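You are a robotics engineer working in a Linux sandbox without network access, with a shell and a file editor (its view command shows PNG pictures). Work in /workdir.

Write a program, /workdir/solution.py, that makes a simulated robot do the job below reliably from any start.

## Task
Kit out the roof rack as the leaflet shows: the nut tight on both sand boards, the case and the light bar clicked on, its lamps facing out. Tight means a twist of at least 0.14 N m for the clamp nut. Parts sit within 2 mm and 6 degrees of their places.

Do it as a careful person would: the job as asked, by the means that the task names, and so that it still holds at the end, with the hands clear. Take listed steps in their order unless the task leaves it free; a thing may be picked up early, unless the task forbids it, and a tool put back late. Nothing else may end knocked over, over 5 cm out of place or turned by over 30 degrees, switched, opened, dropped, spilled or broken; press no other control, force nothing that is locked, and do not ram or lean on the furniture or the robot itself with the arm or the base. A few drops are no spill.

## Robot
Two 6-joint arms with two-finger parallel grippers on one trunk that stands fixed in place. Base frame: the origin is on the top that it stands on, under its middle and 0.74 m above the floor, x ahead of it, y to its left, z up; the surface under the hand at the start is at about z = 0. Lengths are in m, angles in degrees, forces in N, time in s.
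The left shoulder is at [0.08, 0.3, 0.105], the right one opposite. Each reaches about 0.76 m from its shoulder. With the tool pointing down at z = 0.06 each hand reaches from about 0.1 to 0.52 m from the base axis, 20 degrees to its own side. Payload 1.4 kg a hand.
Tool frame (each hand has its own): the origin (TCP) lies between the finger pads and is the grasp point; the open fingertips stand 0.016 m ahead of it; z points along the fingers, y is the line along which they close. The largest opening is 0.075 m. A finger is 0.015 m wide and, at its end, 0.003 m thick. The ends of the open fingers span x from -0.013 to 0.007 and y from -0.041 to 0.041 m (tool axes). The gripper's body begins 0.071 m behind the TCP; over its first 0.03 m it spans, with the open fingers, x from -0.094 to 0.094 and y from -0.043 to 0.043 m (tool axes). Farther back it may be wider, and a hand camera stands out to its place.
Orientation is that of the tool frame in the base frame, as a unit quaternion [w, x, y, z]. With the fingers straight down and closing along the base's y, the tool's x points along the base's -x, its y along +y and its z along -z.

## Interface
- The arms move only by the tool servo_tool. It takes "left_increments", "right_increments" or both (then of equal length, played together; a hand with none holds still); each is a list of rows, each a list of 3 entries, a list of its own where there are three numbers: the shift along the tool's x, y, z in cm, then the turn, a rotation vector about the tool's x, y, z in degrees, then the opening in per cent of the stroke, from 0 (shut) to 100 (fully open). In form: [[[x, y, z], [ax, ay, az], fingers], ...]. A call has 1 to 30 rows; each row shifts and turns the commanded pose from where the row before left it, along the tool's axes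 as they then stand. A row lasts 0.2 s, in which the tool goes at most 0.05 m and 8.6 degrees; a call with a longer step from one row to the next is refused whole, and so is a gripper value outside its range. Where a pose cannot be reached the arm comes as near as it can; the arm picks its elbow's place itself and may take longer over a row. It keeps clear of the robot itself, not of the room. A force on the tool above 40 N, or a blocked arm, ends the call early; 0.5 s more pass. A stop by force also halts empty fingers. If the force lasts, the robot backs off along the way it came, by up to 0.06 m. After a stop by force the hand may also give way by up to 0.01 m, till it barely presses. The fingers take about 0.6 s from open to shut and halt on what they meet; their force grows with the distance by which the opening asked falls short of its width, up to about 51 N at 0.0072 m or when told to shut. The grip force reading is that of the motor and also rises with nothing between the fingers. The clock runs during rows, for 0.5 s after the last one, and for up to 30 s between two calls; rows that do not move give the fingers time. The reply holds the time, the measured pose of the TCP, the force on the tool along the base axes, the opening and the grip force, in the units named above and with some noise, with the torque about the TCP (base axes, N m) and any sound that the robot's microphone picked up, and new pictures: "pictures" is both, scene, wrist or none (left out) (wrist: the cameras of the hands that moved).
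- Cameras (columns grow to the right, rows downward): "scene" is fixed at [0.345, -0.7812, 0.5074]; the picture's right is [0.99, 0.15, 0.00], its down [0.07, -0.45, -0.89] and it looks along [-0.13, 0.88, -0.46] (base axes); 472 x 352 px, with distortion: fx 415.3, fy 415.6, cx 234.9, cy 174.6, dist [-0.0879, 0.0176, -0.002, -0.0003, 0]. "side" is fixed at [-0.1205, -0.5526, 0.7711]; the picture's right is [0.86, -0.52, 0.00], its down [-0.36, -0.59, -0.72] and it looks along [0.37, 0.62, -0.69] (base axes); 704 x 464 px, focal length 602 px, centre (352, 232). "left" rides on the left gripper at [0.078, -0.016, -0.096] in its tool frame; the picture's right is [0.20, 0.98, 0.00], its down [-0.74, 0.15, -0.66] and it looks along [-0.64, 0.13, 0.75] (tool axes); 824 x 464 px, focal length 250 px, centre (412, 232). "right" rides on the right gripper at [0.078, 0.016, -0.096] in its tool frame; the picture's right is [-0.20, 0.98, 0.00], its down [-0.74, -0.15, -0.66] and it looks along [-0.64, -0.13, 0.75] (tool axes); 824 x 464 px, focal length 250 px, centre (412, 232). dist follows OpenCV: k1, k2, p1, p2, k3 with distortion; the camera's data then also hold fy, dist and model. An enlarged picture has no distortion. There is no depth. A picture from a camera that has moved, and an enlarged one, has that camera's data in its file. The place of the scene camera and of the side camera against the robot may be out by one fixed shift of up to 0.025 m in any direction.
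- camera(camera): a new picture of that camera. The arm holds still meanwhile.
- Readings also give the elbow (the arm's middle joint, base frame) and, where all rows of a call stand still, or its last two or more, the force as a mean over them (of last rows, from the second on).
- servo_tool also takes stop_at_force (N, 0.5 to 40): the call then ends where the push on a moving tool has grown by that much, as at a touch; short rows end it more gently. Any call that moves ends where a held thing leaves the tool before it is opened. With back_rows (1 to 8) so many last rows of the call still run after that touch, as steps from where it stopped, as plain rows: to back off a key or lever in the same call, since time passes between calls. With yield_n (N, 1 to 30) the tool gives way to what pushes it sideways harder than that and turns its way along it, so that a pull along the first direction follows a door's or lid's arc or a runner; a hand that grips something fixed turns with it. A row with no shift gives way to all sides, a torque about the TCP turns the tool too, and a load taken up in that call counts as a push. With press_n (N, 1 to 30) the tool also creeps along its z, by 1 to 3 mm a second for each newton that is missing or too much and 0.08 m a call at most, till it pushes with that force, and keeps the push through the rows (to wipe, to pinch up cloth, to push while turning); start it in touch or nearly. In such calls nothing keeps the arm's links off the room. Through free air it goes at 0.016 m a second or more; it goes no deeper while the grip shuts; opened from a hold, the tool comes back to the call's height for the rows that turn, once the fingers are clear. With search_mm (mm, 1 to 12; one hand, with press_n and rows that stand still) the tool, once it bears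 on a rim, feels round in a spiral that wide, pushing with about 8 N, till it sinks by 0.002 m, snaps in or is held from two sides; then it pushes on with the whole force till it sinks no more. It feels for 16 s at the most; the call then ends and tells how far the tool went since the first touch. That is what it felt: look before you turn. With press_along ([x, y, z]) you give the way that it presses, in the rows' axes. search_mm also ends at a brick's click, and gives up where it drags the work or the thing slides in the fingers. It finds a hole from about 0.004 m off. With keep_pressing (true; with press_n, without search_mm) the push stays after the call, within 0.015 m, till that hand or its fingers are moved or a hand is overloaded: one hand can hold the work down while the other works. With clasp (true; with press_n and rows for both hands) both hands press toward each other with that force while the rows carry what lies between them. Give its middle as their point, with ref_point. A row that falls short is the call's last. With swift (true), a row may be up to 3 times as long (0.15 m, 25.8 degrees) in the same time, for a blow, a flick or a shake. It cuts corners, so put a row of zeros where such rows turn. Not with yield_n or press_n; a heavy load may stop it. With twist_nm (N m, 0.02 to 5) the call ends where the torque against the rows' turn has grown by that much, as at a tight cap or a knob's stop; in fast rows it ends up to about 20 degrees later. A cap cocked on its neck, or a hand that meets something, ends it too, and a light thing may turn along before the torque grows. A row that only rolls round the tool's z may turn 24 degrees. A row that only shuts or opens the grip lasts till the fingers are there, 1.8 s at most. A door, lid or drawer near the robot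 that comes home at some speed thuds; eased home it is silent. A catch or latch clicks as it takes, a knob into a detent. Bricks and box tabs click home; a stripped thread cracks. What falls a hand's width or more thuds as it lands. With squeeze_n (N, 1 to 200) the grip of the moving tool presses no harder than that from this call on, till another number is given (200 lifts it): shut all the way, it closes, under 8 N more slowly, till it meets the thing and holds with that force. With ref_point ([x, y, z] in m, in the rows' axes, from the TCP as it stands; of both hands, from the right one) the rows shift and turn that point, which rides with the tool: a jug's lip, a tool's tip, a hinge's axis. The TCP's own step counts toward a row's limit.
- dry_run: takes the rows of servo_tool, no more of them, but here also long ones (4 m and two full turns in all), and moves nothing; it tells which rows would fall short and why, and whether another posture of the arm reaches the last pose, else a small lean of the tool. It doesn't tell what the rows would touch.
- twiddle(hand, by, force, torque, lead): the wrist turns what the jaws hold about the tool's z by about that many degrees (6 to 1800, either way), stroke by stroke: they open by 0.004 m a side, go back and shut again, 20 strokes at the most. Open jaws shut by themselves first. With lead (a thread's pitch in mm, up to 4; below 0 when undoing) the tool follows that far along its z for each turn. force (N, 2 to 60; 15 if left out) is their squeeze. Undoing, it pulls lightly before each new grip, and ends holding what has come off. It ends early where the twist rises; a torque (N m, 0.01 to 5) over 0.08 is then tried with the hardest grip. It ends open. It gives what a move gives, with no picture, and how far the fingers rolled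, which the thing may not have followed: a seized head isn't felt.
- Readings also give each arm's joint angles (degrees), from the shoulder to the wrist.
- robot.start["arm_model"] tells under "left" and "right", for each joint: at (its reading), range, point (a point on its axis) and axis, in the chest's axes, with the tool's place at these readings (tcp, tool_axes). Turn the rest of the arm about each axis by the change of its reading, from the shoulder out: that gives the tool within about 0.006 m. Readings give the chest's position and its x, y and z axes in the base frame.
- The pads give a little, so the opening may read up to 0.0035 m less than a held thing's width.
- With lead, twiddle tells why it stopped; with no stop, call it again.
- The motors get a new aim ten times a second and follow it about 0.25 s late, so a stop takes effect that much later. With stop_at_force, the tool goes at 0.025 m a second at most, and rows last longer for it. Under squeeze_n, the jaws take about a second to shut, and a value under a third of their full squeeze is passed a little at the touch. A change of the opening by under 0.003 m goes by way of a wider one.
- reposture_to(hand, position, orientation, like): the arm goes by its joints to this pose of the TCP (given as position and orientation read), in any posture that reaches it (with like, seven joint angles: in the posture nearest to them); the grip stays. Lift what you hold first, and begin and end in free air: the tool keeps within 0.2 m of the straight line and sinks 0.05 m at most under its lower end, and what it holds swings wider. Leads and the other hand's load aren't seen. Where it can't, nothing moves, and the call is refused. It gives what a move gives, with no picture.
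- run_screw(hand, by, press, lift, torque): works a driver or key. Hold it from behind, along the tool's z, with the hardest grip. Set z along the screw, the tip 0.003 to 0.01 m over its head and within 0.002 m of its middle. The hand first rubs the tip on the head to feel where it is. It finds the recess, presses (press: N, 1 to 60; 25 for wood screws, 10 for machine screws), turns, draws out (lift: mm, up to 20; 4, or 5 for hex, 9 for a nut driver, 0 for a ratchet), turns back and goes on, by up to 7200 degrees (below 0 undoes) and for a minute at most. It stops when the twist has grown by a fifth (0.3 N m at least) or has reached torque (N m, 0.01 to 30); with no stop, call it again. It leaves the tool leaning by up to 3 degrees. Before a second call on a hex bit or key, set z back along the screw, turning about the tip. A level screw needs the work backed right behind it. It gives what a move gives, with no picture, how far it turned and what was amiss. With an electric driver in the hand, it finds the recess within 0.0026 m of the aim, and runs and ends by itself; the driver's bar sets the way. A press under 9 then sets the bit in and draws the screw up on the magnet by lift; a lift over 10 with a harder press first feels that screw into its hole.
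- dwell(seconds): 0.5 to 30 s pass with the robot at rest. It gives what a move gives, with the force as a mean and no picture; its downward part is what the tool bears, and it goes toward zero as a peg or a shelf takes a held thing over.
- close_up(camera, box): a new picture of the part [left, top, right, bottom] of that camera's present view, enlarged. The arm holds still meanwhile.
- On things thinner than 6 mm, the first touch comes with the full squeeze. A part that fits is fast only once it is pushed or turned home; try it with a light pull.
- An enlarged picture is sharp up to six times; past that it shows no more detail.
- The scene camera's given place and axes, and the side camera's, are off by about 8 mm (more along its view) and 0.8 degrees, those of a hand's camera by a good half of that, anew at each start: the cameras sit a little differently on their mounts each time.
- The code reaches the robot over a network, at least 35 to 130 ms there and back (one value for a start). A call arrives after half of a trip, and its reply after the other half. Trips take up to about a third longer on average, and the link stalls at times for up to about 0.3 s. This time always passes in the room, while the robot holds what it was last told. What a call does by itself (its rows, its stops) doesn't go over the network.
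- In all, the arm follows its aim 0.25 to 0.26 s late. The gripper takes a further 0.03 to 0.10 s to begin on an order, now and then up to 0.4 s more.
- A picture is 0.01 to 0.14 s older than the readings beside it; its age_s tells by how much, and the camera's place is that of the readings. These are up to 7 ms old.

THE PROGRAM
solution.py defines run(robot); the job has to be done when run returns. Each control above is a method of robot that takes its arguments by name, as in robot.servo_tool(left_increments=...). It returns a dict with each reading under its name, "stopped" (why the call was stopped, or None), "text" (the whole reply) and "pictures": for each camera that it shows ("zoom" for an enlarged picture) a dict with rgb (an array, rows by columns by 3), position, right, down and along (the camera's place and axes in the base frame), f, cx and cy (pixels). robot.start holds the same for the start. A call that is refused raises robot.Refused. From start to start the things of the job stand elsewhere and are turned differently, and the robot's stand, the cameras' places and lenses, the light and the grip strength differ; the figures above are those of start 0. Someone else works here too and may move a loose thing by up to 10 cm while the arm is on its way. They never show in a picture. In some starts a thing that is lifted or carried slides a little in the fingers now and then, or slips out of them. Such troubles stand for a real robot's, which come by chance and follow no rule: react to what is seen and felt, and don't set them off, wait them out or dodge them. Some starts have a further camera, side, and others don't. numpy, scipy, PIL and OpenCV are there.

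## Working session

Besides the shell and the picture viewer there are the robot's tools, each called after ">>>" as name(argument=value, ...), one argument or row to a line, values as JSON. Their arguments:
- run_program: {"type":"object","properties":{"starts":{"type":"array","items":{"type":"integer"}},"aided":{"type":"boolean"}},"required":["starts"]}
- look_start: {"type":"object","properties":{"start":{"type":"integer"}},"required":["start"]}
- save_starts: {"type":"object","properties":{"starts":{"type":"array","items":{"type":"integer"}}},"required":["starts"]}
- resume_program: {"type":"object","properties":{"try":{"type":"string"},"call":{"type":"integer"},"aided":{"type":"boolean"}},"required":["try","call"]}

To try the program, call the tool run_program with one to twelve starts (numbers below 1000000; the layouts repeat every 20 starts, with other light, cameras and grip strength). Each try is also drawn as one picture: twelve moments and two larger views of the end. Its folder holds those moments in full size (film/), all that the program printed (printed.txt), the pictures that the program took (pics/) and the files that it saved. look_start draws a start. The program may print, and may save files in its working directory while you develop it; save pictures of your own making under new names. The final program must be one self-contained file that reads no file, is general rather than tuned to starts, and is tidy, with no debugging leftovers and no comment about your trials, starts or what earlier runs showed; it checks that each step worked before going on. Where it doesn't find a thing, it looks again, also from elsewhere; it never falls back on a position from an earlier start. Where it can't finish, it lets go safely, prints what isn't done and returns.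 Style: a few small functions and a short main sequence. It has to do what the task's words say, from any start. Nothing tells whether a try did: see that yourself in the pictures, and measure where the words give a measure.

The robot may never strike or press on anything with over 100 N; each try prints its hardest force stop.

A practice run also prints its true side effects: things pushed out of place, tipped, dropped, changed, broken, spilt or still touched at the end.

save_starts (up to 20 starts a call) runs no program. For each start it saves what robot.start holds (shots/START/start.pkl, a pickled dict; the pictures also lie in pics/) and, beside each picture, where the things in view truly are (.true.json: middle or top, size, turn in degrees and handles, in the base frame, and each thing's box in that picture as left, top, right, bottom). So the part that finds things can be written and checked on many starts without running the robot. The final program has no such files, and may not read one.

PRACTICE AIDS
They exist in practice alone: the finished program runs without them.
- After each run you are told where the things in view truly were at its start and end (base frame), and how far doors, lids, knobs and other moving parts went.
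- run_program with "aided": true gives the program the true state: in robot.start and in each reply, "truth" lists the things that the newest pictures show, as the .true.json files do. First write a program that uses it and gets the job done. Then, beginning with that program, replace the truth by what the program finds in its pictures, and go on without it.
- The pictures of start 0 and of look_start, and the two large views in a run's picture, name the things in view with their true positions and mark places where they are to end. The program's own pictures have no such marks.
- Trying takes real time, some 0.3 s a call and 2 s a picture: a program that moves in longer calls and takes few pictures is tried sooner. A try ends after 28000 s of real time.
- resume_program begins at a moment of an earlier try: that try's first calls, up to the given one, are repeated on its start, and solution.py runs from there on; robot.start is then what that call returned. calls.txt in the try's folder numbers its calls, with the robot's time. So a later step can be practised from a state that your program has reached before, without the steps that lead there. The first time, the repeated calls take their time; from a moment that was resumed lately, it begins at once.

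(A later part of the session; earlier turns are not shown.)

```bash
cd /workdir; cat src/g_job.py
```

```text
# ----------------------------------------------------------------- looking

SURVEY = ((-15, 250, 75), (15, 280, 75), (45, 250, 75), (75, 200, 75), (45, 250, 0), (45, 250, -100),
          (15, 280, -75), (-15, 250, 0), (-15, 280, -75), (-35, 220, -110))
SWINGS = 0, 7, -7, 14, -3
GRASPED, SLIDING = (4, .7, 4, 1.5, 8, 1.5), (4, .03, 4, .1, 8, .1)


def sweep(scene, swing):
    """Pictures of the whole table from both hands."""
    shots = []
    for arm in scene.arms:
        for bearing, radius, roll in SURVEY:
            travel(scene, arm, arm.polar(bearing + swing, radius, 205, roll, 15))
            shots.append(arm.shoot())
    return shots


def rack_views(scene):
    """Pictures of the rack from near by."""
    shots = []
    for arm, roll in product(scene.arms, (-70, 0, 70)):
        T = outlook(scene, arm, scene.rack @ upright(30, -20, DECK), 130, (roll, roll / 2))
        if T is not None:
            travel(scene, arm, T)
            shots.append(arm.shoot())
    return shots


def survey(scene):
    """Finds the rack, the leaflets and the parts, and learns the joints' offsets from the rack."""
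    shots = []
    for swing in SWINGS[:3]:
        shots += sweep(scene, swing)
        scene.find_rack(shots)
        if scene.rack is not None:
            break
    else:
        raise Trouble("the rack was not found")
    scene.find_leaflets(shots)
    nearer = rack_views(scene)
    scene.find_rack(nearer)
    scene.leaflets = []
    scene.find_leaflets(shots)
    scene.spot(shots + nearer, scene.parts)
    scene.board_rest = scene.rests_under_boards()


def around(shape, T, margin):
    return apply(T, list(product(*(shape.bounds + [[-margin], [margin]]).T)))


def measure(scene, arm, part, spread, turns=(0,), tilt=1.5):
    """Fits a part, in any of the turns, in an enlarged picture; returns the view if the part is there.

    Failing that, it allows for glare and for a part that leans on something."""
    shot = arm.shoot(around(part.shape, part.pose, 2 * spread + 3))
    guesses, tilt = [part.pose @ upright(0, 0, 0, turn) for turn in turns], max(tilt, 1.5 * spread * part.fallen)
    for lenient, tilt, least in ((spread < 4, tilt, .78), (True, tilt, .72), (True, 12, .66)):
        view = shot.view(scene.things(part.shape), lenient)
        fit = match(view, part.shape, guesses, (spread, spread, min(spread, 4), tilt, tilt, 1.5 * spread), restarts=60)
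        if fit.share > least and fit.seen > .3:
            part.pose = fit.pose
            return view
    return None


def approach(scene, part):
    """Takes an open hand to where it sees a part from near by and from aslant, each time from another side."""
    side, part.looks = (0, 70, -70)[part.looks % 3], part.looks + 1
    for arm in scene.arms_near(part.pose):
        aslant = (yaw_of(part.pose) + 45 - arm.bearing(part.pose)) * arm.inward
        rolls = sorted(range(-105, 106, 15), key=lambda roll: abs(wrap(roll - aslant, 90)) + abs(roll - side) / 8)
        if (T := outlook(scene, arm, part.summit(), 90 if part.fallen else 65, rolls)) is not None:
            travel(scene, arm, T)
            if part.fallen:
                arm.grip(STROKE)
            return arm
    return None


def inspect(scene, part):
    """Follows a part to where it lies now and measures it; returns the arm that sees it."""
    for _ in range(2):
        if not (arm := approach(scene, part)):
            return None
        expected = part.pose
        scene.spot([arm.shoot()], [part])
        part.pose = levelled(expected if part.pose is None else part.pose)
        if apart(part.pose, expected) < 40:
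            break
    view = measure(scene, arm, part, 4, part.doubts)
    if view is None or (at := part.confirmed(view, part.pose) if part.fallen else part.pose) is None:
        return None
    part.pose = scene.rack @ inv(look_at_rack(scene, arm, at)) @ at if scene.ground(at[:3, 3]) else at
    return arm if scene.vacant(part, part.pose) else None


def find(scene, part):
    """Makes sure where a part is, searching the table if need be; returns the arm that sees it."""
    while part.pose is None or not (arm := inspect(scene, part) or inspect(scene, part)):
        if part.searches == len(SWINGS):
            raise Trouble(f"the {part.name} was not found")
        part.mistaken = [*part.mistaken, part.pose] if part.searches and part.pose is not None else []
        part.searches += 1
        part.fallen |= part.searches > 1
        shots = sweep(scene, SWINGS[-part.searches]) + rack_views(scene)
        scene.spot(shots, [other for other in scene.parts if other is part or other.pose is None])
    part.mistaken = []
    return arm


def look_at_load(scene, arm, spread=SLIDING):
    """Measures how the held part sits in the fingers, where it may have slid; tells whether it is seen."""
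    shape = arm.held.part.shape
    view = arm.shoot(around(shape, arm.tool @ arm.held.pose, 6)).view(scene.things(), lenient=True)
    fit = match(view, shape, [arm.tool @ arm.held.pose], spread, arm.tool, restarts=120)
    if fit.share > .65:
        arm.held = arm.held._replace(pose=inv(arm.tool) @ fit.pose)
    return fit.share > .65


def look_at_rack(scene, arm, near):
    """Where the rack stands, as this hand sees it from here round a pose."""
    load = [(arm.held.part.shape, arm.tool @ arm.held.pose)] if arm.held else []
    for size in (170, 400):
        view = arm.shoot(near[:3, 3] + rect(size, size, 0)).view(scene.things(RACK) + load)
        fit = match(view, RACK, [scene.rack], (4, 4, 3, 1.2, 1.2, 1.5), upright(*near[:3, 3]), restarts=30)
        if fit.share > .72:
            return fit.pose
    raise Trouble("the rack is not seen")


def look_at_place(scene, arm, place):
    return look_at_rack(scene, arm, scene.rack @ place) @ place


def look_at_both(scene, arm, place):
    if not look_at_load(scene, arm):
        raise Trouble(f"the {arm.held.part.name} is not seen in the fingers")
    return look_at_place(scene, arm, place)


# ---------------------------------------------------------------- handling

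STROKE_ROLL = 108
LAG = 15  # A hand that rubs trails its command by about this much.


def pick(scene, part, plan):
    arm, grasp = plan.arm, levelled(part.pose) @ plan.grasp
    arm.opening = opening = widest(scene.things(part.shape), grasp, plan.width)
    part.used, part.misses = [*part.used, plan], part.misses + 1
    travel(scene, arm, backed(grasp, part.over + 8))
    for spread in (6, 2, 2):
        if not measure(scene, arm, part, spread):
            raise Trouble(f"the {part.name} is no longer there")
        aim = backed(levelled(part.pose) @ plan.grasp, part.over)
        if (off(arm.tool, aim) < (1.5, 3, 2)).all():
            break
        arm.settle(aim, 1.2)
    arm.move(arm.line(backed(aim, -part.over)), 2, arm.solve(backed(aim, (inv(arm.tool) @ aim)[2, 3]), 0))
    arm.squeeze(part.squeeze)
    if abs(arm.width - plan.width) > 4.5:
        arm.grip(opening)
        arm.withdraw(backed(arm.tool, part.over + 8))
        raise Trouble(f"the fingers missed the {part.name}")
    arm.held, part.pose = Held(part, inv(plan.grasp), arm.width, False), None
    arm.move(arm.line(backed(arm.tool, part.over + 8)), 3)
    look_at_load(scene, arm, GRASPED)
    part.misses = 0


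def drag(scene, part):
    """Slides a part that the fingers cannot take to where they can."""
    _, arm, touch, _, shift = plan_drag(scene, part)
    if arm is None:
        raise Trouble(f"the {part.name} is out of reach")
    part.drags, part.misses, part.fallen, arm.opening = [*part.drags, shift], 0, True, 0
    travel(scene, arm, raised(touch, 20))
    arm.settle(raised(touch, 10), 2)
    arm.press(4, 10)
    arm.press(4, int((np.linalg.norm(shift) + LAG) / 3), 3 * unit(shift))
    part.pose = pose(shift) @ part.pose
    arm.withdraw(raised(arm.tool, 30))


def let_go(scene, arm):
    """Eases the push, opens the fingers as far as there is room, and takes the hand up."""
    arm.press(1, 4)
    held, arm.held = arm.held, None
    held.part.pose = arm.tool @ held.pose
    arm.grip(widest(scene.things(held.part.shape), arm.tool, arm.width))
    arm.withdraw(raised(arm.tool, held.part.over + 12))


def set_aside(scene, arm, goal):
    travel(scene, arm, raised(goal @ inv(arm.held.pose), 25))
    look_at_load(scene, arm)
    arm.settle(raised(goal @ inv(arm.held.pose), 7), 2)
    arm.press(3, 10)
    let_go(scene, arm)


def align(scene, arm, place):
    """Brings the held part just above the mount of a place."""
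    for _ in range(4):
        above = look_at_both(scene, arm, place) @ upright(0, 0, arm.held.part.entry + 4)
        before = off(arm.tool @ arm.held.pose, above)
        if (before > (.9, 3, 1.5)).any():
            arm.settle(above @ inv(arm.held.pose), .8)
        if (before < (3, 6, 3)).all() and (off(arm.tool @ arm.held.pose, above) < (1, 4, 1.5)).all():
            break


def seat(scene, arm, place):
    """Lowers the held part onto its mount; where it misses, lifts it and aims against the miss."""
    part, aim = arm.held.part, place
    travel(scene, arm, raised(scene.rack @ place @ inv(arm.held.pose), part.entry + 14))
    for _ in range(6):
        align(scene, arm, aim)
        for force in (5, 10, 16) if part.clicks else (5, 9):
            arm.press(force, 12)
            x, y, z = (inv(look_at_both(scene, arm, place)) @ arm.tool @ arm.held.pose)[:3, 3]
            tips_below = -apply(inv(arm.held.pose), fingers(round(arm.width)).skin)[:, 2].min()
            if z - part.thread < max(3.5, tips_below + 2.5) and (arm.held.clicked or not part.clicks):
                return
            if np.hypot(x, y) > 1.6:
                break
        aim = aim @ upright(*np.clip((-x / 2, -y / 2), -1, 1))
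        arm.press(1, 4)
        arm.withdraw(raised(arm.tool, part.entry + 16 - z))
    raise Trouble(f"the {part.name} does not go onto its mount")


def tighten(scene, arm, nut):
    """Runs the nut down in strokes of the wrist, until it stays at the foot of the stud and resists or slips."""
    firm = low = 0
    hand = upright(0, 0, nut.grips[0].height + TIP, arm.bearing(nut.pose) + STROKE_ROLL - yaw_of(nut.pose)) @ DOWN
    arm.opening = 55
    travel(scene, arm, raised(nut.pose @ hand, 22))
    foot = look_at_place(scene, arm, nut.place)[2, 3]
    for _ in range(30):
        if not measure(scene, arm, nut, 2):
            raise Trouble("the clamp nut is not on its stud")
        nut.pose = upright(*nut.pose[:3, 3], yaw_of(nut.pose))
        arm.settle(nut.pose @ hand, 1.5)
        arm.squeeze(48)
        stopped = arm.servo([np.r_[0, 0, 0, 0, 0, 2 * STROKE_ROLL / 15]] * 15, press_n=3, twist_nm=.35)
        low = low + 1 if nut.pose[2, 3] < foot + 1.5 else 0
        firm = firm + 1 if low and (stopped or arm.reply[arm.side + "_torque"][2] > .22) else 0
        arm.grip(55)
        arm.withdraw(raised(arm.tool, 26))
        if firm == 3 or low == 8:
            return
        arm.move([arm.solve(raised(nut.pose @ hand, 26))])
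    raise Trouble("the clamp nut does not get tight")


def sits(scene, arm, part, place):
    """Whether a part is seen in its place on the rack."""
    before, part.pose = part.pose, (goal := look_at_place(scene, arm, place))
    there = measure(scene, arm, part, 2, tilt=5) and (off(part.pose, goal) < (3, 3.2, 5.5)).all()
    part.pose = before
    return there


def mount(scene, part):
    """Takes a part to its place, or to a bare spot from which it can be taken there."""
    arm = find(scene, part)
    place = min(part.places, key=lambda place: off(part.pose, scene.rack @ place).sum())
    near = (off(part.pose, scene.rack @ place) < (5, part.thread + 3, 20)).all()
    if not near or part.clicks or not (part.thread or sits(scene, arm, part, place)):
        plan = plan_move(scene, part, [scene.rack @ place for place in part.places])
        if plan.arm is None or part.misses > 2 - part.fallen:
            return drag(scene, part)
        pick(scene, part, plan)
        if not scene.ground(plan.goal[:3, 3]):
            return set_aside(scene, plan.arm, plan.goal)
        arm, place = plan.arm, inv(scene.rack) @ plan.goal
        seat(scene, arm, place)
        let_go(scene, arm)
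    if part.thread:
        tighten(scene, arm := scene.arms_near(part.pose)[0], part)
    if not (part.clicks or sits(scene, arm, part, place)):
        part.fallen = True
        raise Trouble(f"the {part.name} does not sit in its place")
    part.pose, part.done = scene.rack @ place, True


def put_down(scene, arm):
    """Frees a hand: its load goes to a bare spot near by, or else down where it is."""
    part, way = arm.held.part, Plan(0, arm, inv(arm.held.pose), arm.held.width, None)
    spots = (spot for rest in part.rests for spot in scene.bare_spots(part, rest, arm.tool))
    plan = best_of(islice((plan for spot in spots for plan in rated(scene, part, [way], spot, True)), 10))
    if not (plan.arm and attempt(set_aside, scene, arm, plan.goal)) and arm.held:
        arm.press(3, 30)
        let_go(scene, arm)


def attempt(step, scene, *arguments):
    try:
        step(scene, *arguments)
        return True
    except (Trouble, scene.arms[0].robot.Refused) as trouble:
        print(trouble)
        return False


def run(robot):
    scene = Scene([Arm(robot, "right"), Arm(robot, "left")])
    if any(attempt(survey, scene) for _ in range(2)):
        for part in scene.parts:
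            for _ in range(16):
                if not part.done:
                    attempt(mount, scene, part)
                for arm in scene.arms:
                    if arm.held:
                        attempt(put_down, scene, arm)
            if not part.done:
                break
    for arm in scene.arms:
        attempt(cross, scene, arm, arm.polar(*PARK))
    undone = [part.name for part in scene.parts if not part.done]
    print("Not done: " + ", ".join(undone) if undone else "The rack is kitted out.")
```

```bash
cd /workdir; cat src/c_models.py src/e_scene.py
```

```text
# ------------------------------------------------------- the robot's shapes


@cache
def fingers(width):
    shape = Shape()
    for side in (1, -1):
        rings = [[(x, side * (width / 2 + y), z) for x, y in ((6, inner), (6, outer), (back, thin), (back, inner))]
                 for z, back, inner, outer, thin in ((15.7, -6, 0, 2.8, 2), (-10.2, -28.7, .75, 7.4, 3),
                                                     (-71, -84.3, 4.8, 32.9, 6))]
        shape.solid(rings[:2], DARK).solid(rings[1:], DARK)
    shape.rows = shape.rows[shape.rows[:, 2] > -40]
    return shape.box(100, 100, -130, -71, x=-25)


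WRIST = (Shape().box(110, 92, -101, -68, x=-39).box(10, 92, -70, -56, x=-89).post(165, -240, -135, x=-44, n=12)
         .solid([rect(30, 60, -92, 77), rect(44, 60, -120, 82)]))
TRUNK = (Shape().post(100, 0, 40, n=12).post(76, 0, 100, n=12).solid([circle(50, 90, n=8), circle(56, 500, -150, n=8)])
         .solid([circle(84, 0, 60, 300, 12), circle(112, 150, 60, 300, 12)])
         .solid([circle(84, 0, 60, -300, 12), circle(112, 150, 60, -300, 12)]))

# -------------------------------------------------------- the job's shapes
# The rack's frame: on the table under the stud, with y towards the light bar and x across the deck.

DECK = 30
WELLS = (24.2, 42.2, -8, -114), (24.2, 42.2, 36, -114), (39.2, 51.2, 78, -56)
RING = 90, -118
PEGS = (77.8, 3.2), (77.8, 47.3), (0, 91.8), (84.2, 91.8)


def rack_shape(slats):
    shape = Shape(2.5)
    for w, l, x, y in WELLS:
        shape.patch(rect(w, l, 39.6, x, y), LIGHT).patch(rect(w - 6.2, l - 6.2, 38, x, y), DARK)
        shape.box(w, l, DECK, 37.5, x=x, y=y)
    shape.patch(circle(21.4, 41.5, *RING), LIGHT).patch(circle(14.7, 39.9, *RING), DARK)
    shape.post(21.5, DECK, 38, None, *RING, 8)
    for y, top, spot in ((-38, 48, 2.6), (0, 57, 4.1), (38, 48, 2.6)):
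        shape.patch(rect(23.8, 11.9, 34, 0, y), LIGHT).box(25, 13, DECK, 33.9, y=y)
        shape.patch(circle(spot, top, 0, y, 8), LIGHT).post(7, 34, top - 1, y=y, n=8)
    for x, y in PEGS:
        shape.patch(circle(3.2, 33.8, x, y, 8), LIGHT)
    for x, y in product((-34.1, 118), (-156.2, 116.2)):
        shape.patch(circle(6.8, 10.3, x, y, 12), BLUE)
    shape.spacing = 8
    for x in 42 + 11.39 * np.arange(-6, 7) if slats else ():
        for side in (1, -1):
            ends = np.array([(x + 1.22 * side, y, 29.4) for y in (-135, 95)])
            shape.edge(*ends, (0, 0, 1), (side, 0, 0), DARK)
    shape.spacing = 4
    shape.box(163.6, 254, 25.7, 28.5, DARK, x=42, y=-19.3).box(175.3, 288.2, .4, 8.3, YELLOW, x=41.9, y=-20)
    shape.box(150, 240, 8, 26, x=42, y=-20).box(162, 5, 38, 43, x=42, y=-143.5)
    return shape.box(5, 215, 38, 43, x=-36.5, y=-38).box(5, 215, 38, 43, x=120.5, y=-38)


def board_shape():
    shape = Shape().box(112, 32, .6, 5.6, RED, .5)
    for x, (z, side) in product((-38, 0, 38), ((5.55, 1), (.65, -1))):
        shape.patch(circle(7, z, x, 0, 12), DARK, (0, 0, side))
    return shape


def nut_shape():
    shape = Shape(1.5).solid([circle(19.55, .6), circle(19.55, 11.2)], ANY)
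    return shape.patch(circle(18.8, 12), ANY).patch(circle(8.7, 12, n=16), ANY)


def bar_shape():
    """Its glossy ends mirror the table, so its length is taken from its top and its stripe."""
    shape = Shape(3).box(127.6, 15.5, 0, 20.2, DARK)
    shape.patch(rect(128, 15, 20.2), DARK).patch(rect(122.2, 5.25, 20.9, 0, 5.7), YELLOW)
    y, z, along, owner = shape.rows[:, [1, 2, 3, 16]].T
    lengthwise = (np.abs(along) > .9) & ((owner == 0) & ((y < 0) | (z < 1)) | (z > 20.5))
    ends = shape.rows[(np.abs(along) < .1) & (owner < 0)]
    shape.rows = np.vstack([shape.rows[lengthwise], ends, ends[ends[:, 2] > 20.5].repeat(4, 0)])
    return shape.box(122, 2, 6, 17, y=8)


def case_shape():
    shape = Shape().box(70.1, 44.1, 0, 22, YELLOW, .8).box(71.9, 45.8, 22, 30.5, YELLOW, 2.7)
    for x, y in product((-20, 20), (-23, 23)):
        shape.patch(panel(6, 15.4, 27.6, x, y), DARK, (0, np.sign(y), 0))
    return shape


def cool_box_shape():
    shape = Shape(1.5).box(43.7, 31.3, .2, 27, BLUE, 1.8).box(45, 33, 25.4, 32.3, LIGHT, 2)
    for x, y in product((-11, 11), (-16.7, 16.7)):
        shape.patch(panel(5.9, 20.1, 28.4, x, y), DARK, (0, np.sign(y), 0))
    return shape


def can_shape(tone):
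    side = (-15.75, 1.4), (15.75, 1.4), (15.75, 33.3), (7.15, 38.7), (-15.75, 38.7)
    shape = Shape(1.5).solid([[(x, y, z) for x, z in side] for y in (-6.9, 6.9)], tone, 1.4)
    cap = [apply(pose((14.9, 0, 40.9), (0, 33, 0)), circle(6.8, z, n=16)) for z in (-4.7, 0)]
    return shape.box(22, 15, 39, 47.5, x=-5).solid(cap, DARK)


def extinguisher_shape():
    shape = Shape(1.5).solid([circle(d, z) for d, z in ((13, 0), (14, .7), (14, 30.1), (12.2, 34), (6, 36.5))], RED)
    shape.rows = shape.rows[np.abs(shape.rows[:, 2] - 20) > 7.5]
    shape.hoop(14, 14.2, 1, RED).hoop(14, 25.9, -1, RED).post(5.6, 35, 41.5, n=8)
    return shape.box(9.7, 2.2, 43.2, 44.6, DARK, x=2)


def leaflet_shape():
    face = np.array([(0, -210, 1), (0, 210, 1), (134, 210, 265), (134, -210, 265)])
    shape = Shape(8).solid([rect(190, 416, 0, 97), rect(2, 416, 260, 135)])
    return shape.patch(face, LIGHT, unit(np.array([-265, 0, 134])))


RACK_ROUGH, RACK, LEAFLET = rack_shape(False), rack_shape(True), leaflet_shape()
BOARD_REST = Shape().box(136, 64, -14, -11).box(8, 64, -11, 0, x=-21).box(8, 64, -11, 0, x=21)
Grip = namedtuple("Grip", "yaws width height along merit roll", defaults=(0, 0, 0))
ANY_WAY, SIDES, ENDS = range(0, 360, 30), (0, 180), (90, 270)


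class Part:
    """A part of the kit. In its own frame it stands on z = 0 with its length along x.

    place: its pose on the rack; turns: the yaws at which it looks the same; entry: how far above its place it
    meets its mount; grips: the ways to hold it, with the height of the fingertips and their place along it;
    squeeze: the force to hold it with; thread: how far above its place it rests before it is screwed down."""

    def __init__(self, name, shape, tones, place, turns, entry, grips, squeeze=30, clicks=False, thread=0):
        self.name, self.shape, self.tones, self.place, self.turns = name, shape, tones, upright(*place), turns
        self.entry, self.grips, self.squeeze, self.clicks, self.thread = entry, grips, squeeze, clicks, thread
        self.size, self.over = np.ptp(shape.bounds, axis=0), shape.bounds[1, 2] - grips[0].height + 7
        self.doubts = (0,) if len(turns) > 1 else (0, 180) if self.size[0] > 25 else range(0, 360, 15)
        self.stands, self.upended = [np.eye(4)], []
        self.sides = [shape.lying((turn, 0, 0)) for turn in (90, -90) if self.size[2] > .9 * self.size[1]]
        self.pose, self.done, self.fallen = None, False, False
        self.mistaken, self.used, self.drags, self.looks, self.searches, self.misses = [], [], [], 0, 0, 0

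    @property
    def places(self):
        return [self.place @ upright(0, 0, 0, turn) for turn in self.turns]

    @property
    def rests(self):
        """The ways in which it may lie: once it may have fallen, also on its sides."""
        return self.stands + self.sides if self.fallen else self.stands

    @property
    def leans(self):
        """The angles at which the hand may lean against its z."""
        return 0, 12, 22, 30, 34, 38, 43, 46, *((60, 75, 90, 105, 120) if self.on_side else ())

    @property
    def on_side(self):
        return 30 < tilt_of(self.pose) < 150

    def summit(self, along=0):
        """A pose on top of it as it lies, at a place along its length."""
        skin = apply(self.pose, self.shape.skin[np.abs(self.shape.skin[:, 0] - along) < 24])
        return upright(*skin.mean(0)[:2], skin[:, 2].max())

    def hints(self, plan, shown):
        """Where it may be in a picture from above: at blobs of its tones."""
        length, width, height = self.size
        return [at for tone in self.tones for at, extent in blobs(plan, shown, tone, int(width + height + 12), 3)
                if .4 * length < extent < 1.3 * length + 2 * height]

    def confirmed(self, view, at):
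        """The pose of a fitting outline, if what lies within it is the part; else None."""
        return at


class Board(Part):
    """A sand board: it lies on a rest at first, and its studded face belongs on top."""

    STUDS = np.vstack([circle(3.2, 5.7, x, y, 8) for x in np.linspace(-50, 50, 14) for y in (-12, -6.5, 6.5, 12)])
    OVER = pose((0, 0, 6.2), (180, 0, 0))

    def __init__(self, name, z):
        shallow = [Grip(SIDES, 31.7, 1.5, x, -abs(x) / 10, roll) for x in (0, -19, 19, -45, 45) for roll in (0, 180)]
        super().__init__(name, board_shape(), [RED], (0, 0, z, 90), SIDES, 57 - z, [Grip(SIDES, 31.7, -3, 0, 10), *shallow])
        self.stands, self.sides = [upright(0, 0, 14), np.eye(4)], [self.shape.lying((90, 0, 0))]
        self.upended = [pose((-56, 0, 0), (0, -65, 0)) @ upright(56, 0, 0, turn) for turn in SIDES]

    def hints(self, plan, shown):
        orange = shown * np.sign(plan @ np.float32(ORANGE) - .45)
        return [*super().hints(plan, shown), *(strips(orange, 112, 32, 3) if self.fallen else ())]

    def confirmed(self, view, at):
        if not self.fallen:
            return at
        at = at if apply(inv(at), view.camera[:3, 3])[2] > 0 else at @ self.OVER
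        if view.median(view.log @ np.float32(ORANGE), apply(at, self.STUDS)) > .42:
            return at if view.relief(apply(at, self.STUDS)) > .14 else at @ self.OVER
        return None


class Nut(Part):
    """The clamp nut: a grey ring."""

    def __init__(self):
        super().__init__("clamp nut", nut_shape(), [], (0, 0, 46, 0), ANY_WAY, 11, [Grip(ANY_WAY, 19.5, 3)], thread=5.5)

    def hints(self, plan, shown):
        return rounds(plan, shown, (9.5, 4.3), 6 if self.fallen else 4)

    def confirmed(self, view, at):
        return at if view.median(view.log @ np.float32(YELLOW), apply(at, circle(14, 12))) < .9 else None


def kit():
    """The parts in the leaflet's order."""
    can_grips = [Grip(SIDES, 16.6, 20), Grip(ENDS, 34.3, 20, merit=-1), Grip(ENDS, 34.3, 28, merit=-2)]
    return [
        Board("first sand board", 34), Board("second sand board", 40), Nut(),
        Part("light bar", bar_shape(), [YELLOW, DARK], (42.1, 91.9, DECK, 0), (0,), 5, [Grip(SIDES, 16, 9)], 30, True),
        Part("cargo case", case_shape(), [YELLOW], (77.8, 25.2, DECK, 90), SIDES, 5, [Grip(SIDES, 45.8, 13)], 14, True),
        Part("cool box", cool_box_shape(), [BLUE, LIGHT], (78, -56, DECK, 90), SIDES, 10,
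             [Grip(SIDES, 33, 16), Grip(ENDS, 45, 16, merit=-1)], 14),
        Part("green jerry can", can_shape(GREEN), [GREEN], (36, -114, DECK, 90), (0,), 10, can_grips, 20),
        Part("red jerry can", can_shape(RED), [RED], (-8, -114, DECK, 90), (0,), 10, can_grips, 20),
        Part("extinguisher", extinguisher_shape(), [RED], (*RING, DECK, -90), (0,), 12, [Grip(ANY_WAY, 14, 18)], 20)]


# --------------------------------------------------------------- the scene

ARM_ERROR = np.array([.7, .7, .7, 2.5, 2.5, 2.5])


class Scene:
    """What is known of the table: the rack, the leaflets and the parts."""

    def __init__(self, arms):
        self.arms, self.parts = arms, kit()
        self.rack, self.leaflets, self.board_rest, self.sightings, self.room = None, [], [], [], 0

    def things(self, but=None):
        """The shapes that stand on the table, with their poses."""
        things = [(part.shape, part.pose) for part in self.parts if part.pose is not None]
        things += self.board_rest if any(part.fallen for part in self.parts) else self.rests_under_boards()
        things += [(LEAFLET, T) for T in self.leaflets] + [(TRUNK, np.eye(4))]
        things += [(RACK, self.rack)] if self.rack is not None else []
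        return [thing for thing in things if thing[0] is not but]

    def rests_under_boards(self):
        return [(BOARD_REST, board.pose) for board in self.parts[:2]
                if board.pose is not None and 4 < board.pose[2, 3] < 22 and tilt_of(board.pose) < 5]

    def arms_near(self, T):
        return sorted(self.arms, key=lambda arm: np.linalg.norm(T[:2, 3] - arm.base))

    def find_rack(self, shots):
        """Takes the darkest area of the deck's size for the rack, and fits it in each picture."""
        if self.rack is None:
            dark = 0
            for plan, shown in (shot.view(self.things()).from_above() for shot in shots):
                dark += shown * np.sign(np.percentile(plan.mean(2)[shown], 80) - .55 - plan.mean(2))
            deck = cv2.blur(np.clip(dark, -1, 1), (252 // CELL, 162 // CELL)) - (TABLE_GRID[..., 0] < 120)
            guess = upright(*TABLE_GRID.reshape(-1, 3)[deck.argmax(), :2] - (42, -20))
        else:
            guess = self.rack
        for shot in shots:
            guesses = [guess @ upright(0, 0, 0, yaw) for yaw in (0, -8, 8)]
            view, frame = shot.view(self.things(RACK)), upright(*shot.tool[:3, 3])
            fit = match(view, RACK_ROUGH, guesses, (9, 9, 6, 2.5, 2.5, 4), frame, 1500)
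            if fit.share > .7 and fit.support > 200:
                self.sightings.append((shot.arm, shot.joints, inv(shot.tool) @ fit.pose))
        if self.sightings:
            self.calibrate(guess)

    def calibrate(self, guess):
        """Fits the rack's place and the joints' offsets to all sightings of the rack."""
        def misfit(x):
            rack, offsets = upright(*x[:2], 0, x[2]), dict(zip(self.arms, x[3:].reshape(2, 6)))
            misses = [twist(inv(arm.forward(joints + offsets[arm])[0]) @ rack @ inv(seen)) / (1.5, 1.5, 1.5, .5, .5, .5)
                      for arm, joints, seen in self.sightings]
            return np.r_[np.ravel(misses), x[3:] / np.tile(ARM_ERROR, 2)]

        x = least_squares(misfit, np.r_[guess[:2, 3], yaw_of(guess), np.zeros(12)], loss="soft_l1", f_scale=2).x
        self.rack = upright(*x[:2], 0, x[2])
        for arm, offsets in zip(self.arms, x[3:].reshape(2, 6)):
            arm.offsets = offsets

    def find_leaflets(self, shots):
        """Fits leaning sheets along the back of the table."""
        guesses = [self.rack @ upright(215, y) for y in range(-150, 800, 90)]
        fits = [match(view, LEAFLET, guesses, (20, 35, 3, 1, 1, 4), tries=500)
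                for view in (shot.view([(RACK, self.rack)]) for shot in shots)]
        for fit in sorted(fits, key=evidence, reverse=True):
            if evidence(fit) > 20 and all(apart(fit.pose, other) > 380 for other in self.leaflets):
                self.leaflets.append(upright(*fit.pose[:2, 3], 0, yaw_of(fit.pose)))

    def ground(self, points):
        """The height of the deck or the table under the points."""
        return DECK * (np.abs(apply(inv(self.rack), points)[..., :2] - (42, -20)) < (84, 129)).all(-1)

    def spot(self, shots, parts):
        """Gives each of the parts the best of its fits in the pictures, and notes where the table is bare."""
        fits, grid = {part: [] for part in parts}, TABLE_GRID.copy()
        if any(part.fallen for part in parts):
            grid[..., 2] += self.ground(grid)
        for part in parts:
            part.pose = None
        for shot in shots:
            view = shot.view(self.things())
            plan, shown = view.from_above(grid)
            edges = cv2.morphologyEx(cv2.medianBlur(plan, 5), cv2.MORPH_GRADIENT, np.ones((3, 3))).max(2) > .2
            self.room = np.maximum(self.room, CELL * cv2.distanceTransform(np.uint8(shown & ~edges), cv2.DIST_L2, 3))
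            for part in parts:
                fits[part] += [fit for at in part.hints(plan, shown) if (fit := self.fit(part, view, at))]
        for part in parts:
            for fit in sorted(fits[part], key=evidence, reverse=True):
                if self.vacant(part, fit.pose) and all(apart(fit.pose, T) > 20 for T in part.mistaken):
                    part.pose = fit.pose
                    break

    def fit(self, part, view, at):
        """A part's fit near a hint, if it is a fair one. A fallen part may lean on something."""
        ground, length = self.ground(at[:3, 3]), part.size[0]
        yaws = range(0, 360 // len(part.turns), 180 if length > 100 else 45) if length > 25 or part.fallen else [0]
        guesses = [at @ upright(0, 0, ground * 1.1, yaw) @ rest for rest in part.rests for yaw in yaws]
        spread, restarts = ((7, 7, 5, 10, 10, 14), 40) if ground or part.fallen else ((7, 7, 2, 1, 1, 14), 0)
        fit = match(view, part.shape, guesses, spread, tries=300, restarts=restarts)
        at = part.confirmed(view, fit.pose) if fit.share > .78 and fit.seen > .45 else None
        return None if at is None else fit._replace(pose=at)

    def bare(self, points):
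        """How far the points keep, seen from above, from anything on the table."""
        cells = np.clip((points - TABLE_GRID[0, 0])[:, :2] // CELL, 0, np.subtract(self.room.shape, 1))
        return self.room[tuple(cells.astype(int).T)].min(initial=np.inf)

    def bare_spots(self, part, rest, near):
        """Poses on the rack's table at which a part has room to rest and to come down on its foot, the nearest first."""
        areas = cv2.connectedComponents(np.uint8(self.room > 12))[1]
        table = np.isin(areas, areas[np.linalg.norm(TABLE_GRID - apply(self.rack, (42, -20, 0)), axis=2) < 220])
        cells = TABLE_GRID[::18, ::18][(table & (self.room > 25))[::18, ::18]]
        spots = [upright(x, y, 0, yaw) for x, y, _ in cells for yaw in range(0, 360, 60)
                 if 150 < x < 480 and abs(y) < 560 and all(np.hypot(*arm.base - (x, y)) > 190 for arm in self.arms)]
        things = self.things(part.shape) + self.board_rest
        for spot in sorted(spots, key=lambda spot: apart(spot, near)):
            skin = apply(spot, np.vstack([part.shape.skin, apply(rest, part.shape.skin)]))
            if self.bare(skin) > 12 and all(shape.distance(apply(inv(T), skin)) > 15 for shape, T in things):
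                yield spot @ rest

    def vacant(self, part, at):
        """Whether nothing is at a pose that could be taken for the part: another part, or a piece of the rack."""
        ends = apply(at, part.shape.bounds.mean(0) + np.outer((-1, 0, 1), (max(part.size[0] / 2 - 16, 0), 0, 0)))
        others = [other for other in self.parts if other is not part and other.pose is not None]
        gaps = [max(other.shape.distance(apply(inv(other.pose), [end])) for end in ends) - (.5 if other.done else 10)
                for other in others]
        return (ends[1, 2] > self.ground(ends[1]) - 8 and min(gaps, default=1) > 0
                and (part.tones or apart(at, self.rack @ upright(*RING)) > 20))
```

```bash
cd /workdir; cat src/f_plan.py src/d_arm.py
```

```text
# ---------------------------------------------------------------- planning

CARRY, TIP = 135, 15.7
PARK = -50, 280, 200, 0, 15
GAPS = 22, 18, 14, 10
Plan = namedtuple("Plan", "score arm grasp width goal")
GIVES = sorted(product(range(-24, 25, 6), range(0, 13, 2)), key=lambda give: abs(give[0] + 1) + 2 * give[1])


def clearance(things, tool, opening, held=None):
    """How near the hand and its load come to the things."""
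    points = [fingers(round(opening)).skin, WRIST.skin] + ([apply(held.pose, held.part.shape.skin)] if held else [])
    points = apply(tool, np.vstack(points))
    table = (points[:, 2] + 5 - np.linalg.norm(points - tool[:3, 3], axis=1) / 10).min()
    return min([table, *(shape.distance(apply(inv(T), points)) for shape, T in things)])


def widest(things, tool, width):
    """The opening of the fingers round a part of this width, as wide as the things near by allow."""
    openings = [min(width + extra, STROKE) for extra in GAPS]
    return next((opening for opening in openings if clearance(things, tool, opening) > 3), openings[-1])


def ascent(arm, T):
    """Stations from a pose up to the carrying height, leaning and drawing in or out where the arm must."""
    stations, given, radial = [], np.zeros(2), upright(*T[:3, 3], arm.bearing(T))
    foot = apply(T @ arm.held.pose, arm.held.part.shape.skin)[:, 2].min() if arm.held else CARRY
    for rise in np.arange(0, max(CARRY - T[2, 3], CARRY - 50 - foot, 0) + 15, 20):
        for shift, lean in given + GIVES:
            joints = arm.solve(radial @ pose((shift, 0, rise), (0, -lean, 0)) @ inv(radial) @ T, .3)
            if joints is not None and (arm.room(joints) > 10 or not rise):
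                stations.append(joints)
                given = np.array([shift, lean])
                break
    return stations


def travel(scene, arm, T):
    """Takes the tool up, over everything and down to a pose, with the other arm out of the way."""
    for other in scene.arms:
        if other is not arm and apart(other.tool, other.polar(*PARK)) > 40:
            cross(scene, other, other.polar(*PARK))
    cross(scene, arm, T)


def cross(scene, arm, T):
    up, down, things = ascent(arm, arm.tool) or [arm.joints], ascent(arm, T)[::-1], scene.things()
    if not down:
        raise Trouble("a pose is out of reach")
    ends = [(arm.bearing(E) * arm.inward, wrap(yaw_of(E @ DOWN) - arm.bearing(E)) * arm.inward) for E in (arm.tool, T)]
    detours = [[]] + [[arm.solve(arm.polar(bearing, radius, z, np.clip(roll, -105, 105), 12)) for bearing, roll in ends]
                      for radius, z in ((300, 170), (240, 190), (170, 190))]
    routes = [[up[-1], *detour, down[0]] for detour in detours if all(joints is not None for joints in detour)]
    margins = [min(22, *(min(clearance(things, arm.pose_at(joints), arm.width, arm.held), arm.room(joints) + 10)
                         for joints in arm.path(route[1:], 10, route[0]))) for route in routes]
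    for _, route in sorted(zip(margins, routes), key=lambda pair: -pair[0]):
        if arm.passes(stations := up[1:] + route[1:] + down[1:]):
            return arm.move(stations)
    arm.bar(down[-1])
    raise Trouble(f"the {arm.side} arm has no free way")


def aims(arm, target, rolls):
    """Poses of the tool at a target: the upright ones first, and of those the ones with the earliest roll."""
    bearing, radius = arm.bearing(target) * arm.inward, np.linalg.norm(target[:2, 3] - arm.base)
    return [arm.polar(bearing, radius, target[2, 3], roll, lean) for lean in (0, 15, -15, 30, -30, 45) for roll in rolls]


def outlook(scene, arm, target, distance, rolls):
    """A pose of the tool that points at a target from a distance; if it can, the camera looks past the robot."""
    for margin, aim in product((20, -np.inf), aims(arm, target, rolls)):
        T = backed(aim, distance)
        if (TRUNK.distance(np.linspace((T @ arm.mount)[:3, 3], target[:3, 3], 12)) > margin
                and arm.solve(T, 5) is not None and clearance(scene.things(), T, STROKE) > 15):
            return T
    return None


def ways_to_hold(arms, part):
    """The grips on a part at each lean of the hand; those that were used before score less."""
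    leans = sorted({side * lean for side in (1, -1) for lean in part.leans})
    for yaws, width, height, along, merit, roll in part.grips:
        rolled = np.degrees(np.arctan2(*part.pose[2, 1::-1])) if len(yaws) > 2 and tilt_of(part.pose) > 7 else 0
        base = inv(part.shape.lying((roll, 0, 0))) if roll else np.eye(4)
        for arm, yaw, lean in product(arms, yaws, leans):
            pads = base @ upright(along, 0, height + 5 + 4 * abs(np.sin(np.radians(lean))), yaw + rolled)
            reach = TIP - (5 if abs(lean) < 40 or not part.on_side else 4 if abs(lean) == 90 else 1.5)
            grasp = backed(pads @ pose(turn=(0, lean, 0)) @ DOWN, reach)
            used = sum(plan.arm is arm and off(plan.grasp, grasp).max() < 4 for plan in part.used)
            yield Plan(merit - 3 * used, arm, grasp, width, None)


def aloft(T, width):
    """Whether the hand comes from above and keeps off the table."""
    return tilt_of(T @ DOWN) < 72 and clearance([], T, width) > 1


def rated(scene, part, plans, at, setting):
    """The plans whose hand can take a part from a pose or set it there; the best keep far from things and limits."""
    things, kept = scene.things(part.shape), []
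    for plan in plans:
        T = at @ plan.grasp
        if not aloft(T, plan.width) or clearance(things, T, plan.width) < -.5:
            continue
        ends = T, raised(T, 32) if setting else backed(T, part.over)
        stations = list(takewhile(lambda joints: joints is not None, map(plan.arm.solve, ends)))
        if len(stations) == 2 and (clear := min(clearance(things, end, plan.width + 9) for end in ends)) > 1:
            clear = clear if setting else max(0, clearance(things, T, min(plan.width + GAPS[0], STROKE)))
            low_view = max(0, T[2, 3] + 60 - (T @ plan.arm.mount)[2, 3]) / (4 if setting else 10)
            wrist = apply(T, WRIST.skin)
            crowded = scene.bare(wrist[wrist[:, 2] < 50]) < 5
            strain = tilt_of(T @ DOWN) / 12 + (stations[0][5] / 100) ** 2 + low_view + 6 * crowded
            score = min(clear, 7) + min(18, *map(plan.arm.slack, stations)) / 3 - strain
            kept.append(plan._replace(score=plan.score + score, goal=at if setting else plan.goal))
    return kept


def best_of(plans):
    return max(plans, key=lambda plan: plan.score, default=Plan(-np.inf, *[None] * 4))


def settled(part):
    """A part's pose, levelled and not below the table."""
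    at = levelled(part.pose)
    return raised(at, max(0, -apply(at, part.shape.skin)[:, 2].min()))


def stops(scene, part, at, ways, goals):
    """How a part may be put down on its way: as it then rests, as it ends, the grips that lead on, and at what cost."""
    onward = [plan for goal in goals for plan in rated(scene, part, ways, goal, True)]
    yield np.eye(4), np.eye(4), onward, 6
    if tilt_of(at) > 30:
        yield from ((rest, np.eye(4), onward, 12) for rest in part.upended)
        righting = [way for way in ways if any(aloft(rest @ way.grasp, way.width) for rest in [np.eye(4), *part.upended])]
        yield *[part.shape.lying(twist(at)[3:])] * 2, righting, 20


def plan_move(scene, part, goals):
    """The best way to take a part to one of the goals, or else to a bare spot from which it can be taken there.

    A toppled part is first stood up, or tipped over, on a bare spot; failing that, it is laid where that can be done."""
    ways, at = list(ways_to_hold(scene.arms, part)), settled(part)
    picks = rated(scene, part, ways, at, False)
    best = best_of(plan for goal in goals if tilt_of(at) < 30 for plan in rated(scene, part, picks, goal, True))
    for rest, end, onward, cost in stops(scene, part, at, ways, goals) if picks and best.score < 12 else ():
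        fitting = [plan for plan in picks if aloft(rest @ plan.grasp, plan.width)]
        for tried, spot in enumerate(islice(scene.bare_spots(part, rest, at), 300 if fitting and onward else 0)):
            if best.score > 22 - cost - tried / 10:
                break
            first = best_of(rated(scene, part, fitting, spot, True))
            if first.score - cost > best.score:
                second = best_of(rated(scene, part, onward, spot @ inv(rest) @ end, False))
                best = best_of([best, first._replace(score=min(first.score, second.score) - cost)])
    return best


def free_shifts(things, part):
    """The shifts along which a part can slide without coming up against anything."""
    def gaps(shift):
        skin = apply(part.pose, part.shape.skin) + shift
        return np.concatenate([shape.distances(apply(inv(T), skin)) for shape, T in things])

    least = np.minimum(gaps(0), 4) - 1.5
    for way in circle(2, 0, n=12):
        steps = takewhile(lambda shift: (gaps(shift) > least).all(), np.outer(range(5, 81, 5), unit(way)))
        yield from islice(steps, 5, None, 5)


def touches(scene, part, shift):
    """The arms, with the poses of their shut fingers on top of a part, that can slide it by a shift."""
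    things, ends = scene.things(part.shape), np.outer((0, .5, 1, 0), shift) + np.outer((0, 0, 0, 25), (0, 0, 1))
    for along, arm in product(np.multiply((0, .3, -.3), part.size[0]), scene.arms_near(part.pose)):
        for aim in aims(arm, part.summit(along), (0, 45, -45, 90, -90)):
            tools = [pose(end) @ backed(aim, TIP) for end in ends]
            if all(clearance(things, T, 0) > 2 and arm.solve(T) is not None for T in tools):
                yield arm, tools[0]


def plan_drag(scene, part):
    """The way to slide a part under the fingertips to where it is best picked up; each time another way.

    A part on its side is slid towards its foot, which may tip it upright."""
    ways, plans = list(ways_to_hold(scene.arms, part)), []
    for shift in free_shifts(scene.things(part.shape), part):
        for arm, touch in islice(touches(scene, part, shift), 1):
            picks = [plan.score for plan in rated(scene, part, ways[::2], pose(shift) @ settled(part), False)]
            repeats = sum(unit(shift) @ unit(earlier) > .8 for earlier in part.drags)
            cost = np.linalg.norm(shift) / 25 + 6 * repeats + 10 * unit(shift) @ part.pose[:3, 2]
            plans.append(Plan(max(picks, default=-20) + min(len(picks), 60) / 10 - cost, arm, touch, 0, shift))
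    return best_of(plans)


# -------------------------------------------------------------------- arms

DOWN = pose(turn=(0, 180, 0))
STROKE = 75
LEAST_BEND = 27  # A straighter elbow sets the arm swinging.
MOVING = [0, 1, 3, 4, 5, 6]
BACK_OFF = np.array([1.2, -1.3, -1.5, 2, .8, 1])
HAND_BALLS = np.array([(84, 21, -122, 18), (-40, 0, -108, 72), (-36, 0, -190, 71), (0, 48, -42, 18), (0, -48, -42, 18),
                       (-84, 51, -60, 20), (-84, -51, -60, 20), (-10, 30, -9, 12), (-10, -30, -9, 12)])
BODY_RODS = np.array([(0, 0, 90, -135, 0, 410, 19), (0, 0, 0, 0, 0, 56, 54), (60, -300, 0, 0, 0, 56, 68),
                      (60, 300, 0, 0, 0, 56, 84), (73, 315, 105, 0, 0, 264, 50)])
Held = namedtuple("Held", "part pose width clicked")


class Trouble(Exception):
    """A step did not work."""


def raised(T, height):
    return pose((0, 0, height)) @ T


def backed(T, distance):
    return T @ pose((0, 0, -distance))


def gap(points, radii, rods):
    """The least distance between balls and rods; a rod is given by its start, its way and its radius."""
    reach, ways = points[:, None] - rods[:, :3], rods[:, 3:6]
    reach -= ways * np.clip(dot(reach, ways) / dot(ways, ways), 0, 1)[..., None]
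    return (np.linalg.norm(reach, axis=2) - radii - rods[:, 6]).min()


def camera_pose(picture):
    return rigid(np.transpose([picture[axis] for axis in ("right", "down", "along")]), picture["position"])


class Arm:
    """One arm with its gripper and camera. Its poses are true ones: the readings with the joints' offsets."""

    def __init__(self, robot, side):
        self.robot, self.side, self.opening, self.held, self.barred = robot, side, STROKE, None, []
        model, chest = robot.start["arm_model"][side], robot.start["chest position"]
        self.zero, self.limits, points, axes = (np.array(model[k])[MOVING] for k in ("at", "range", "point", "axis"))
        self.points, self.axes, self.offsets = (points + chest) * 1000, unit(axes), np.zeros(6)
        self.at_zero = rigid(np.transpose(model["tool_axes"]), np.add(model["tcp"], chest))
        self.limits[2, 0] = LEAST_BEND
        self.base, self.inward = self.points[0, :2], -np.sign(self.points[0, 1])
        self.take(robot.start)
        self.picture = robot.start["pictures"][side]
        given, here = inv(self.tool) @ camera_pose(self.picture), np.eye(4)
        seen = match(View(self.picture, given), fingers(STROKE), [here], (5, 4, 5, .4, .4, .4), here)
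        self.mount = inv(seen.pose) @ given

    def take(self, reply):
        """Keeps a reply's readings."""
        read = {key[len(self.side) + 1:]: value for key, value in reply.items() if key.startswith(self.side)}
        tool = rigid(Rotation.from_quat(np.roll(read["orientation"], -1)).as_matrix(), read["position"])
        self.joints = self.converge(tool, np.array(read["joint angles"])[MOVING])[0]
        self.reply, self.width = reply, read["width"] * 1000
        return reply

    @property
    def tool(self):
        return self.pose_at(self.joints)

    def pose_at(self, joints):
        return self.forward(joints + self.offsets)[0]

    def forward(self, joints):
        """The tool's pose at these joint angles, how it moves with each of them, and where the joints are."""
        T, points, axes = np.eye(4), np.zeros((6, 3)), np.zeros((6, 3))
        for i, (point, axis) in enumerate(zip(self.points, self.axes)):
            points[i], axes[i] = apply(T, point), T[:3, :3] @ axis
            turn = pose(turn=axis * (joints[i] - self.zero[i]))
            turn[:3, 3] = point - turn[:3, :3] @ point
            T = T @ turn
        T = T @ self.at_zero
        return T, np.c_[np.radians(np.cross(axes, T[:3, 3] - points)), axes].T, points

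    def converge(self, T, joints):
        for _ in range(15):
            now, slopes, _ = self.forward(joints)
            error = np.r_[T[:3, 3] - now[:3, 3], twist(T @ inv(now))[3:]]
            if np.abs(error).max() < .01:
                return joints, True
            step = np.linalg.solve(slopes.T @ slopes + 1e-3 * np.eye(6), slopes.T @ error)
            joints = joints + step * min(1, 30 / np.abs(step).max())
        return joints, False

    def bearing(self, T):
        return np.degrees(np.arctan2(*(T[:2, 3] - self.base)[::-1]))

    def limbs(self, joints):
        """The middles of the hand's balls and of the joints, mirrored to the robot's right side."""
        (tool, _, points), mirror = self.forward(joints), (1, self.inward, 1)
        return apply(tool, HAND_BALLS[:, :3] * mirror) * mirror, points * mirror

    def room(self, joints):
        """How far the hand and the forearm keep from the rest of the robot, and from poses that were barred."""
        hand, (_, shoulder, elbow, wrist, *_) = self.limbs(joints)
        return min(gap(hand, HAND_BALLS[:, 3:], np.vstack([BODY_RODS, np.r_[shoulder, elbow - shoulder, 44]])),
                   gap(np.linspace(elbow, wrist, 7), 33, BODY_RODS[:1]),
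                   *(max(0, np.linalg.norm(hand - barred, axis=1).max() - 25) for barred in self.barred))

    def bar(self, joints):
        self.barred.append(self.limbs(joints)[0])

    def slack(self, joints):
        """How far the joints are from their limits, or from bringing the hand too near the robot."""
        return min(*joints - self.limits[:, 0], *self.limits[:, 1] - joints, self.room(joints) / 2 + 2)

    def solve(self, T, margin=3):
        """The joint readings for a pose of the tool; None if it is out of reach."""
        swing, roll = self.bearing(T), wrap(yaw_of(T @ DOWN) - self.bearing(T))
        if np.linalg.norm(backed(T, 250)[:2, 3] - self.base) > 540:
            return None
        joints, reached = self.converge(T, np.r_[swing * self.axes[0, 2], self.zero[1:5], roll * self.axes[5, 2]])
        return joints - self.offsets if reached and self.slack(joints - self.offsets) > margin else None

    def polar(self, bearing, radius, z, roll=0, lean=0):
        """A pose of the tool about the arm's base; the bearing and the roll count inward."""
        swing = upright(*self.base, 0, bearing * self.inward)
        return swing @ pose((radius, 0, z), (0, -lean, 0)) @ upright(0, 0, 0, roll * self.inward) @ DOWN

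    def path(self, stations, stride, start):
        """Joint angles in small steps from a start through the stations."""
        path = []
        for before, after in zip((start, *stations), stations):
            move = twist(inv(self.pose_at(before)) @ self.pose_at(after))
            size = max(np.abs(after - before).max(), np.linalg.norm(move[3:]), np.linalg.norm(move[:3]) / 5)
            path += list(np.linspace(before, after, 2 + int(size / stride))[1:])
        return path

    def increments(self, rows):
        return {self.side + "_increments": [[list(row[:3] / 10), list(row[3:]), 100 * self.opening / STROKE]
                                            for row in rows]}

    def servo(self, rows, **options):
        """Plays rows of shifts and turns, and tells why the arm was stopped, if it was."""
        for i in range(0, len(rows), 30):
            reply = self.take(self.robot.servo_tool(**self.increments(rows[i:i + 30]), **options))
            if self.held and any(sound in reply["text"] for sound in ("snap", "click")):
                self.held = self.held._replace(clicked=True)
            if self.held and (self.width < self.held.width - 5 or "left the tool" in reply["text"]):
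                part, self.held = self.held.part, None
                part.pose, part.fallen = upright(*self.tool[:2, 3], DECK), True
                raise Trouble(f"the {part.name} slipped out of the fingers")
            if "would meet" in reply["text"]:
                self.bar(self.joints)
                raise Trouble(f"the {self.side} arm would meet the robot")
            if reply["stopped"]:
                return reply["stopped"]
        return None

    def move(self, stations, stride=8, start=None):
        """Moves the command as from the start, by default the present joints, through the stations."""
        if any(joints is None for joints in stations):
            raise Trouble("a pose is out of reach")
        start, rows = self.joints if start is None else start, []
        for move in self.steps([start, *self.path(stations, stride, start)]):
            pieces = 1 + int(max(np.linalg.norm(move[:3]) / 49, np.linalg.norm(move[3:]) / 8.5))
            rows += [move / pieces] * pieces
        if stopped := self.servo(rows):
            raise Trouble(f"the {self.side} arm was stopped: {stopped}")

    def steps(self, path):
        poses = [self.forward(joints)[0] for joints in path]
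        return [twist(inv(before) @ after) for before, after in zip(poses, poses[1:])]

    def passes(self, stations):
        """Whether the arm can go through the stations without meeting the robot."""
        path = [self.joints, *self.path(stations, 8, self.joints)]
        rows = self.steps(path[:-1:1 + len(path) // 30] + path[-1:])
        return min(map(self.room, path)) > 35 or "would meet" not in self.robot.dry_run(**self.increments(rows))["text"]

    def line(self, T):
        """Stations along the straight way to a pose, as far as the arm reaches."""
        move = twist(inv(self.tool) @ T)
        shares = np.linspace(0, 1, 2 + int(np.linalg.norm(move[:3]) / 15))[1:]
        stations = (self.solve(self.tool @ pose(move[:3] * share, move[3:] * share), .3) for share in shares)
        return list(takewhile(lambda joints: joints is not None, stations)) or [None]

    def withdraw(self, T):
        """Goes straight to a pose above, making up for what the joints' friction holds back."""
        for _ in range(2):
            if T[2, 3] - self.tool[2, 3] > 9:
                self.move(self.line(T), 3)

    def settle(self, T, tolerance):
        """Brings the tool over a pose, coming down the same way each time so that the joints' friction acts alike."""
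        goal = self.solve(T, .3)
        if goal is None:
            raise Trouble("a pose is out of reach")
        back = np.clip(goal + BACK_OFF, *(self.limits + (.3, -.3)).T)
        for trust in (1, 1, .6, .5, .4, .4):
            self.move([back, back, goal], 1.5, goal + trust * (self.joints - goal))
            if np.linalg.norm((self.tool - T)[:3, 3] * (1, 1, .3)) < tolerance:
                break

    def grip(self, opening):
        self.opening = min(opening, STROKE)
        self.servo([np.zeros(6)] * 3)

    def squeeze(self, force):
        self.opening = 0
        self.servo([np.zeros(6)] * 8, squeeze_n=force)

    def press(self, force, rows, shift=(0, 0, 0)):
        """Presses down for so many rows, each with a shift along the table."""
        turn = self.tool[:3, :3]
        self.servo([np.r_[shift @ turn, 0, 0, 0]] * rows, press_n=force, press_along=list(-turn[2]))

    def shoot(self, points=None):
        """A new picture with the arm at rest; with points, enlarged to the part of the view that holds them."""
        for seconds in (.5, .7, 1, 1.5, 2, 3):
            before = self.tool
            self.take(self.robot.dwell(seconds=seconds))
            if np.linalg.norm((self.tool - before)[:3, 3]) < .8:
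                break
        return Shot(self, self.joints, round(self.width), self.photograph(points))

    def photograph(self, points):
        if points is None:
            return self.robot.camera(camera=self.side)["pictures"][self.side]
        whole = View(self.picture, self.tool @ self.mount)
        pixels = np.clip(whole.pixels(points), 0, whole.size)
        half = whole.size / 2 * np.clip(((np.ptp(pixels, axis=0) + 20) / whole.size).max(), .2, 1)
        middle = np.clip((pixels.min(0) + pixels.max(0)) / 2, half, whole.size - half)
        box = [int(edge) for edge in (*middle - half, *middle + half)]
        return self.robot.close_up(camera=self.side, box=box)["pictures"]["zoom"]


class Shot:
    """A picture with the state of the arm that took it."""

    def __init__(self, arm, joints, width, picture):
        self.arm, self.joints, self.width, self.picture = arm, joints, width, picture

    @property
    def tool(self):
        return self.arm.pose_at(self.joints)

    def view(self, screens=(), lenient=False):
        return View(self.picture, self.tool @ self.arm.mount, [(fingers(self.width), self.tool), *screens], lenient)
```

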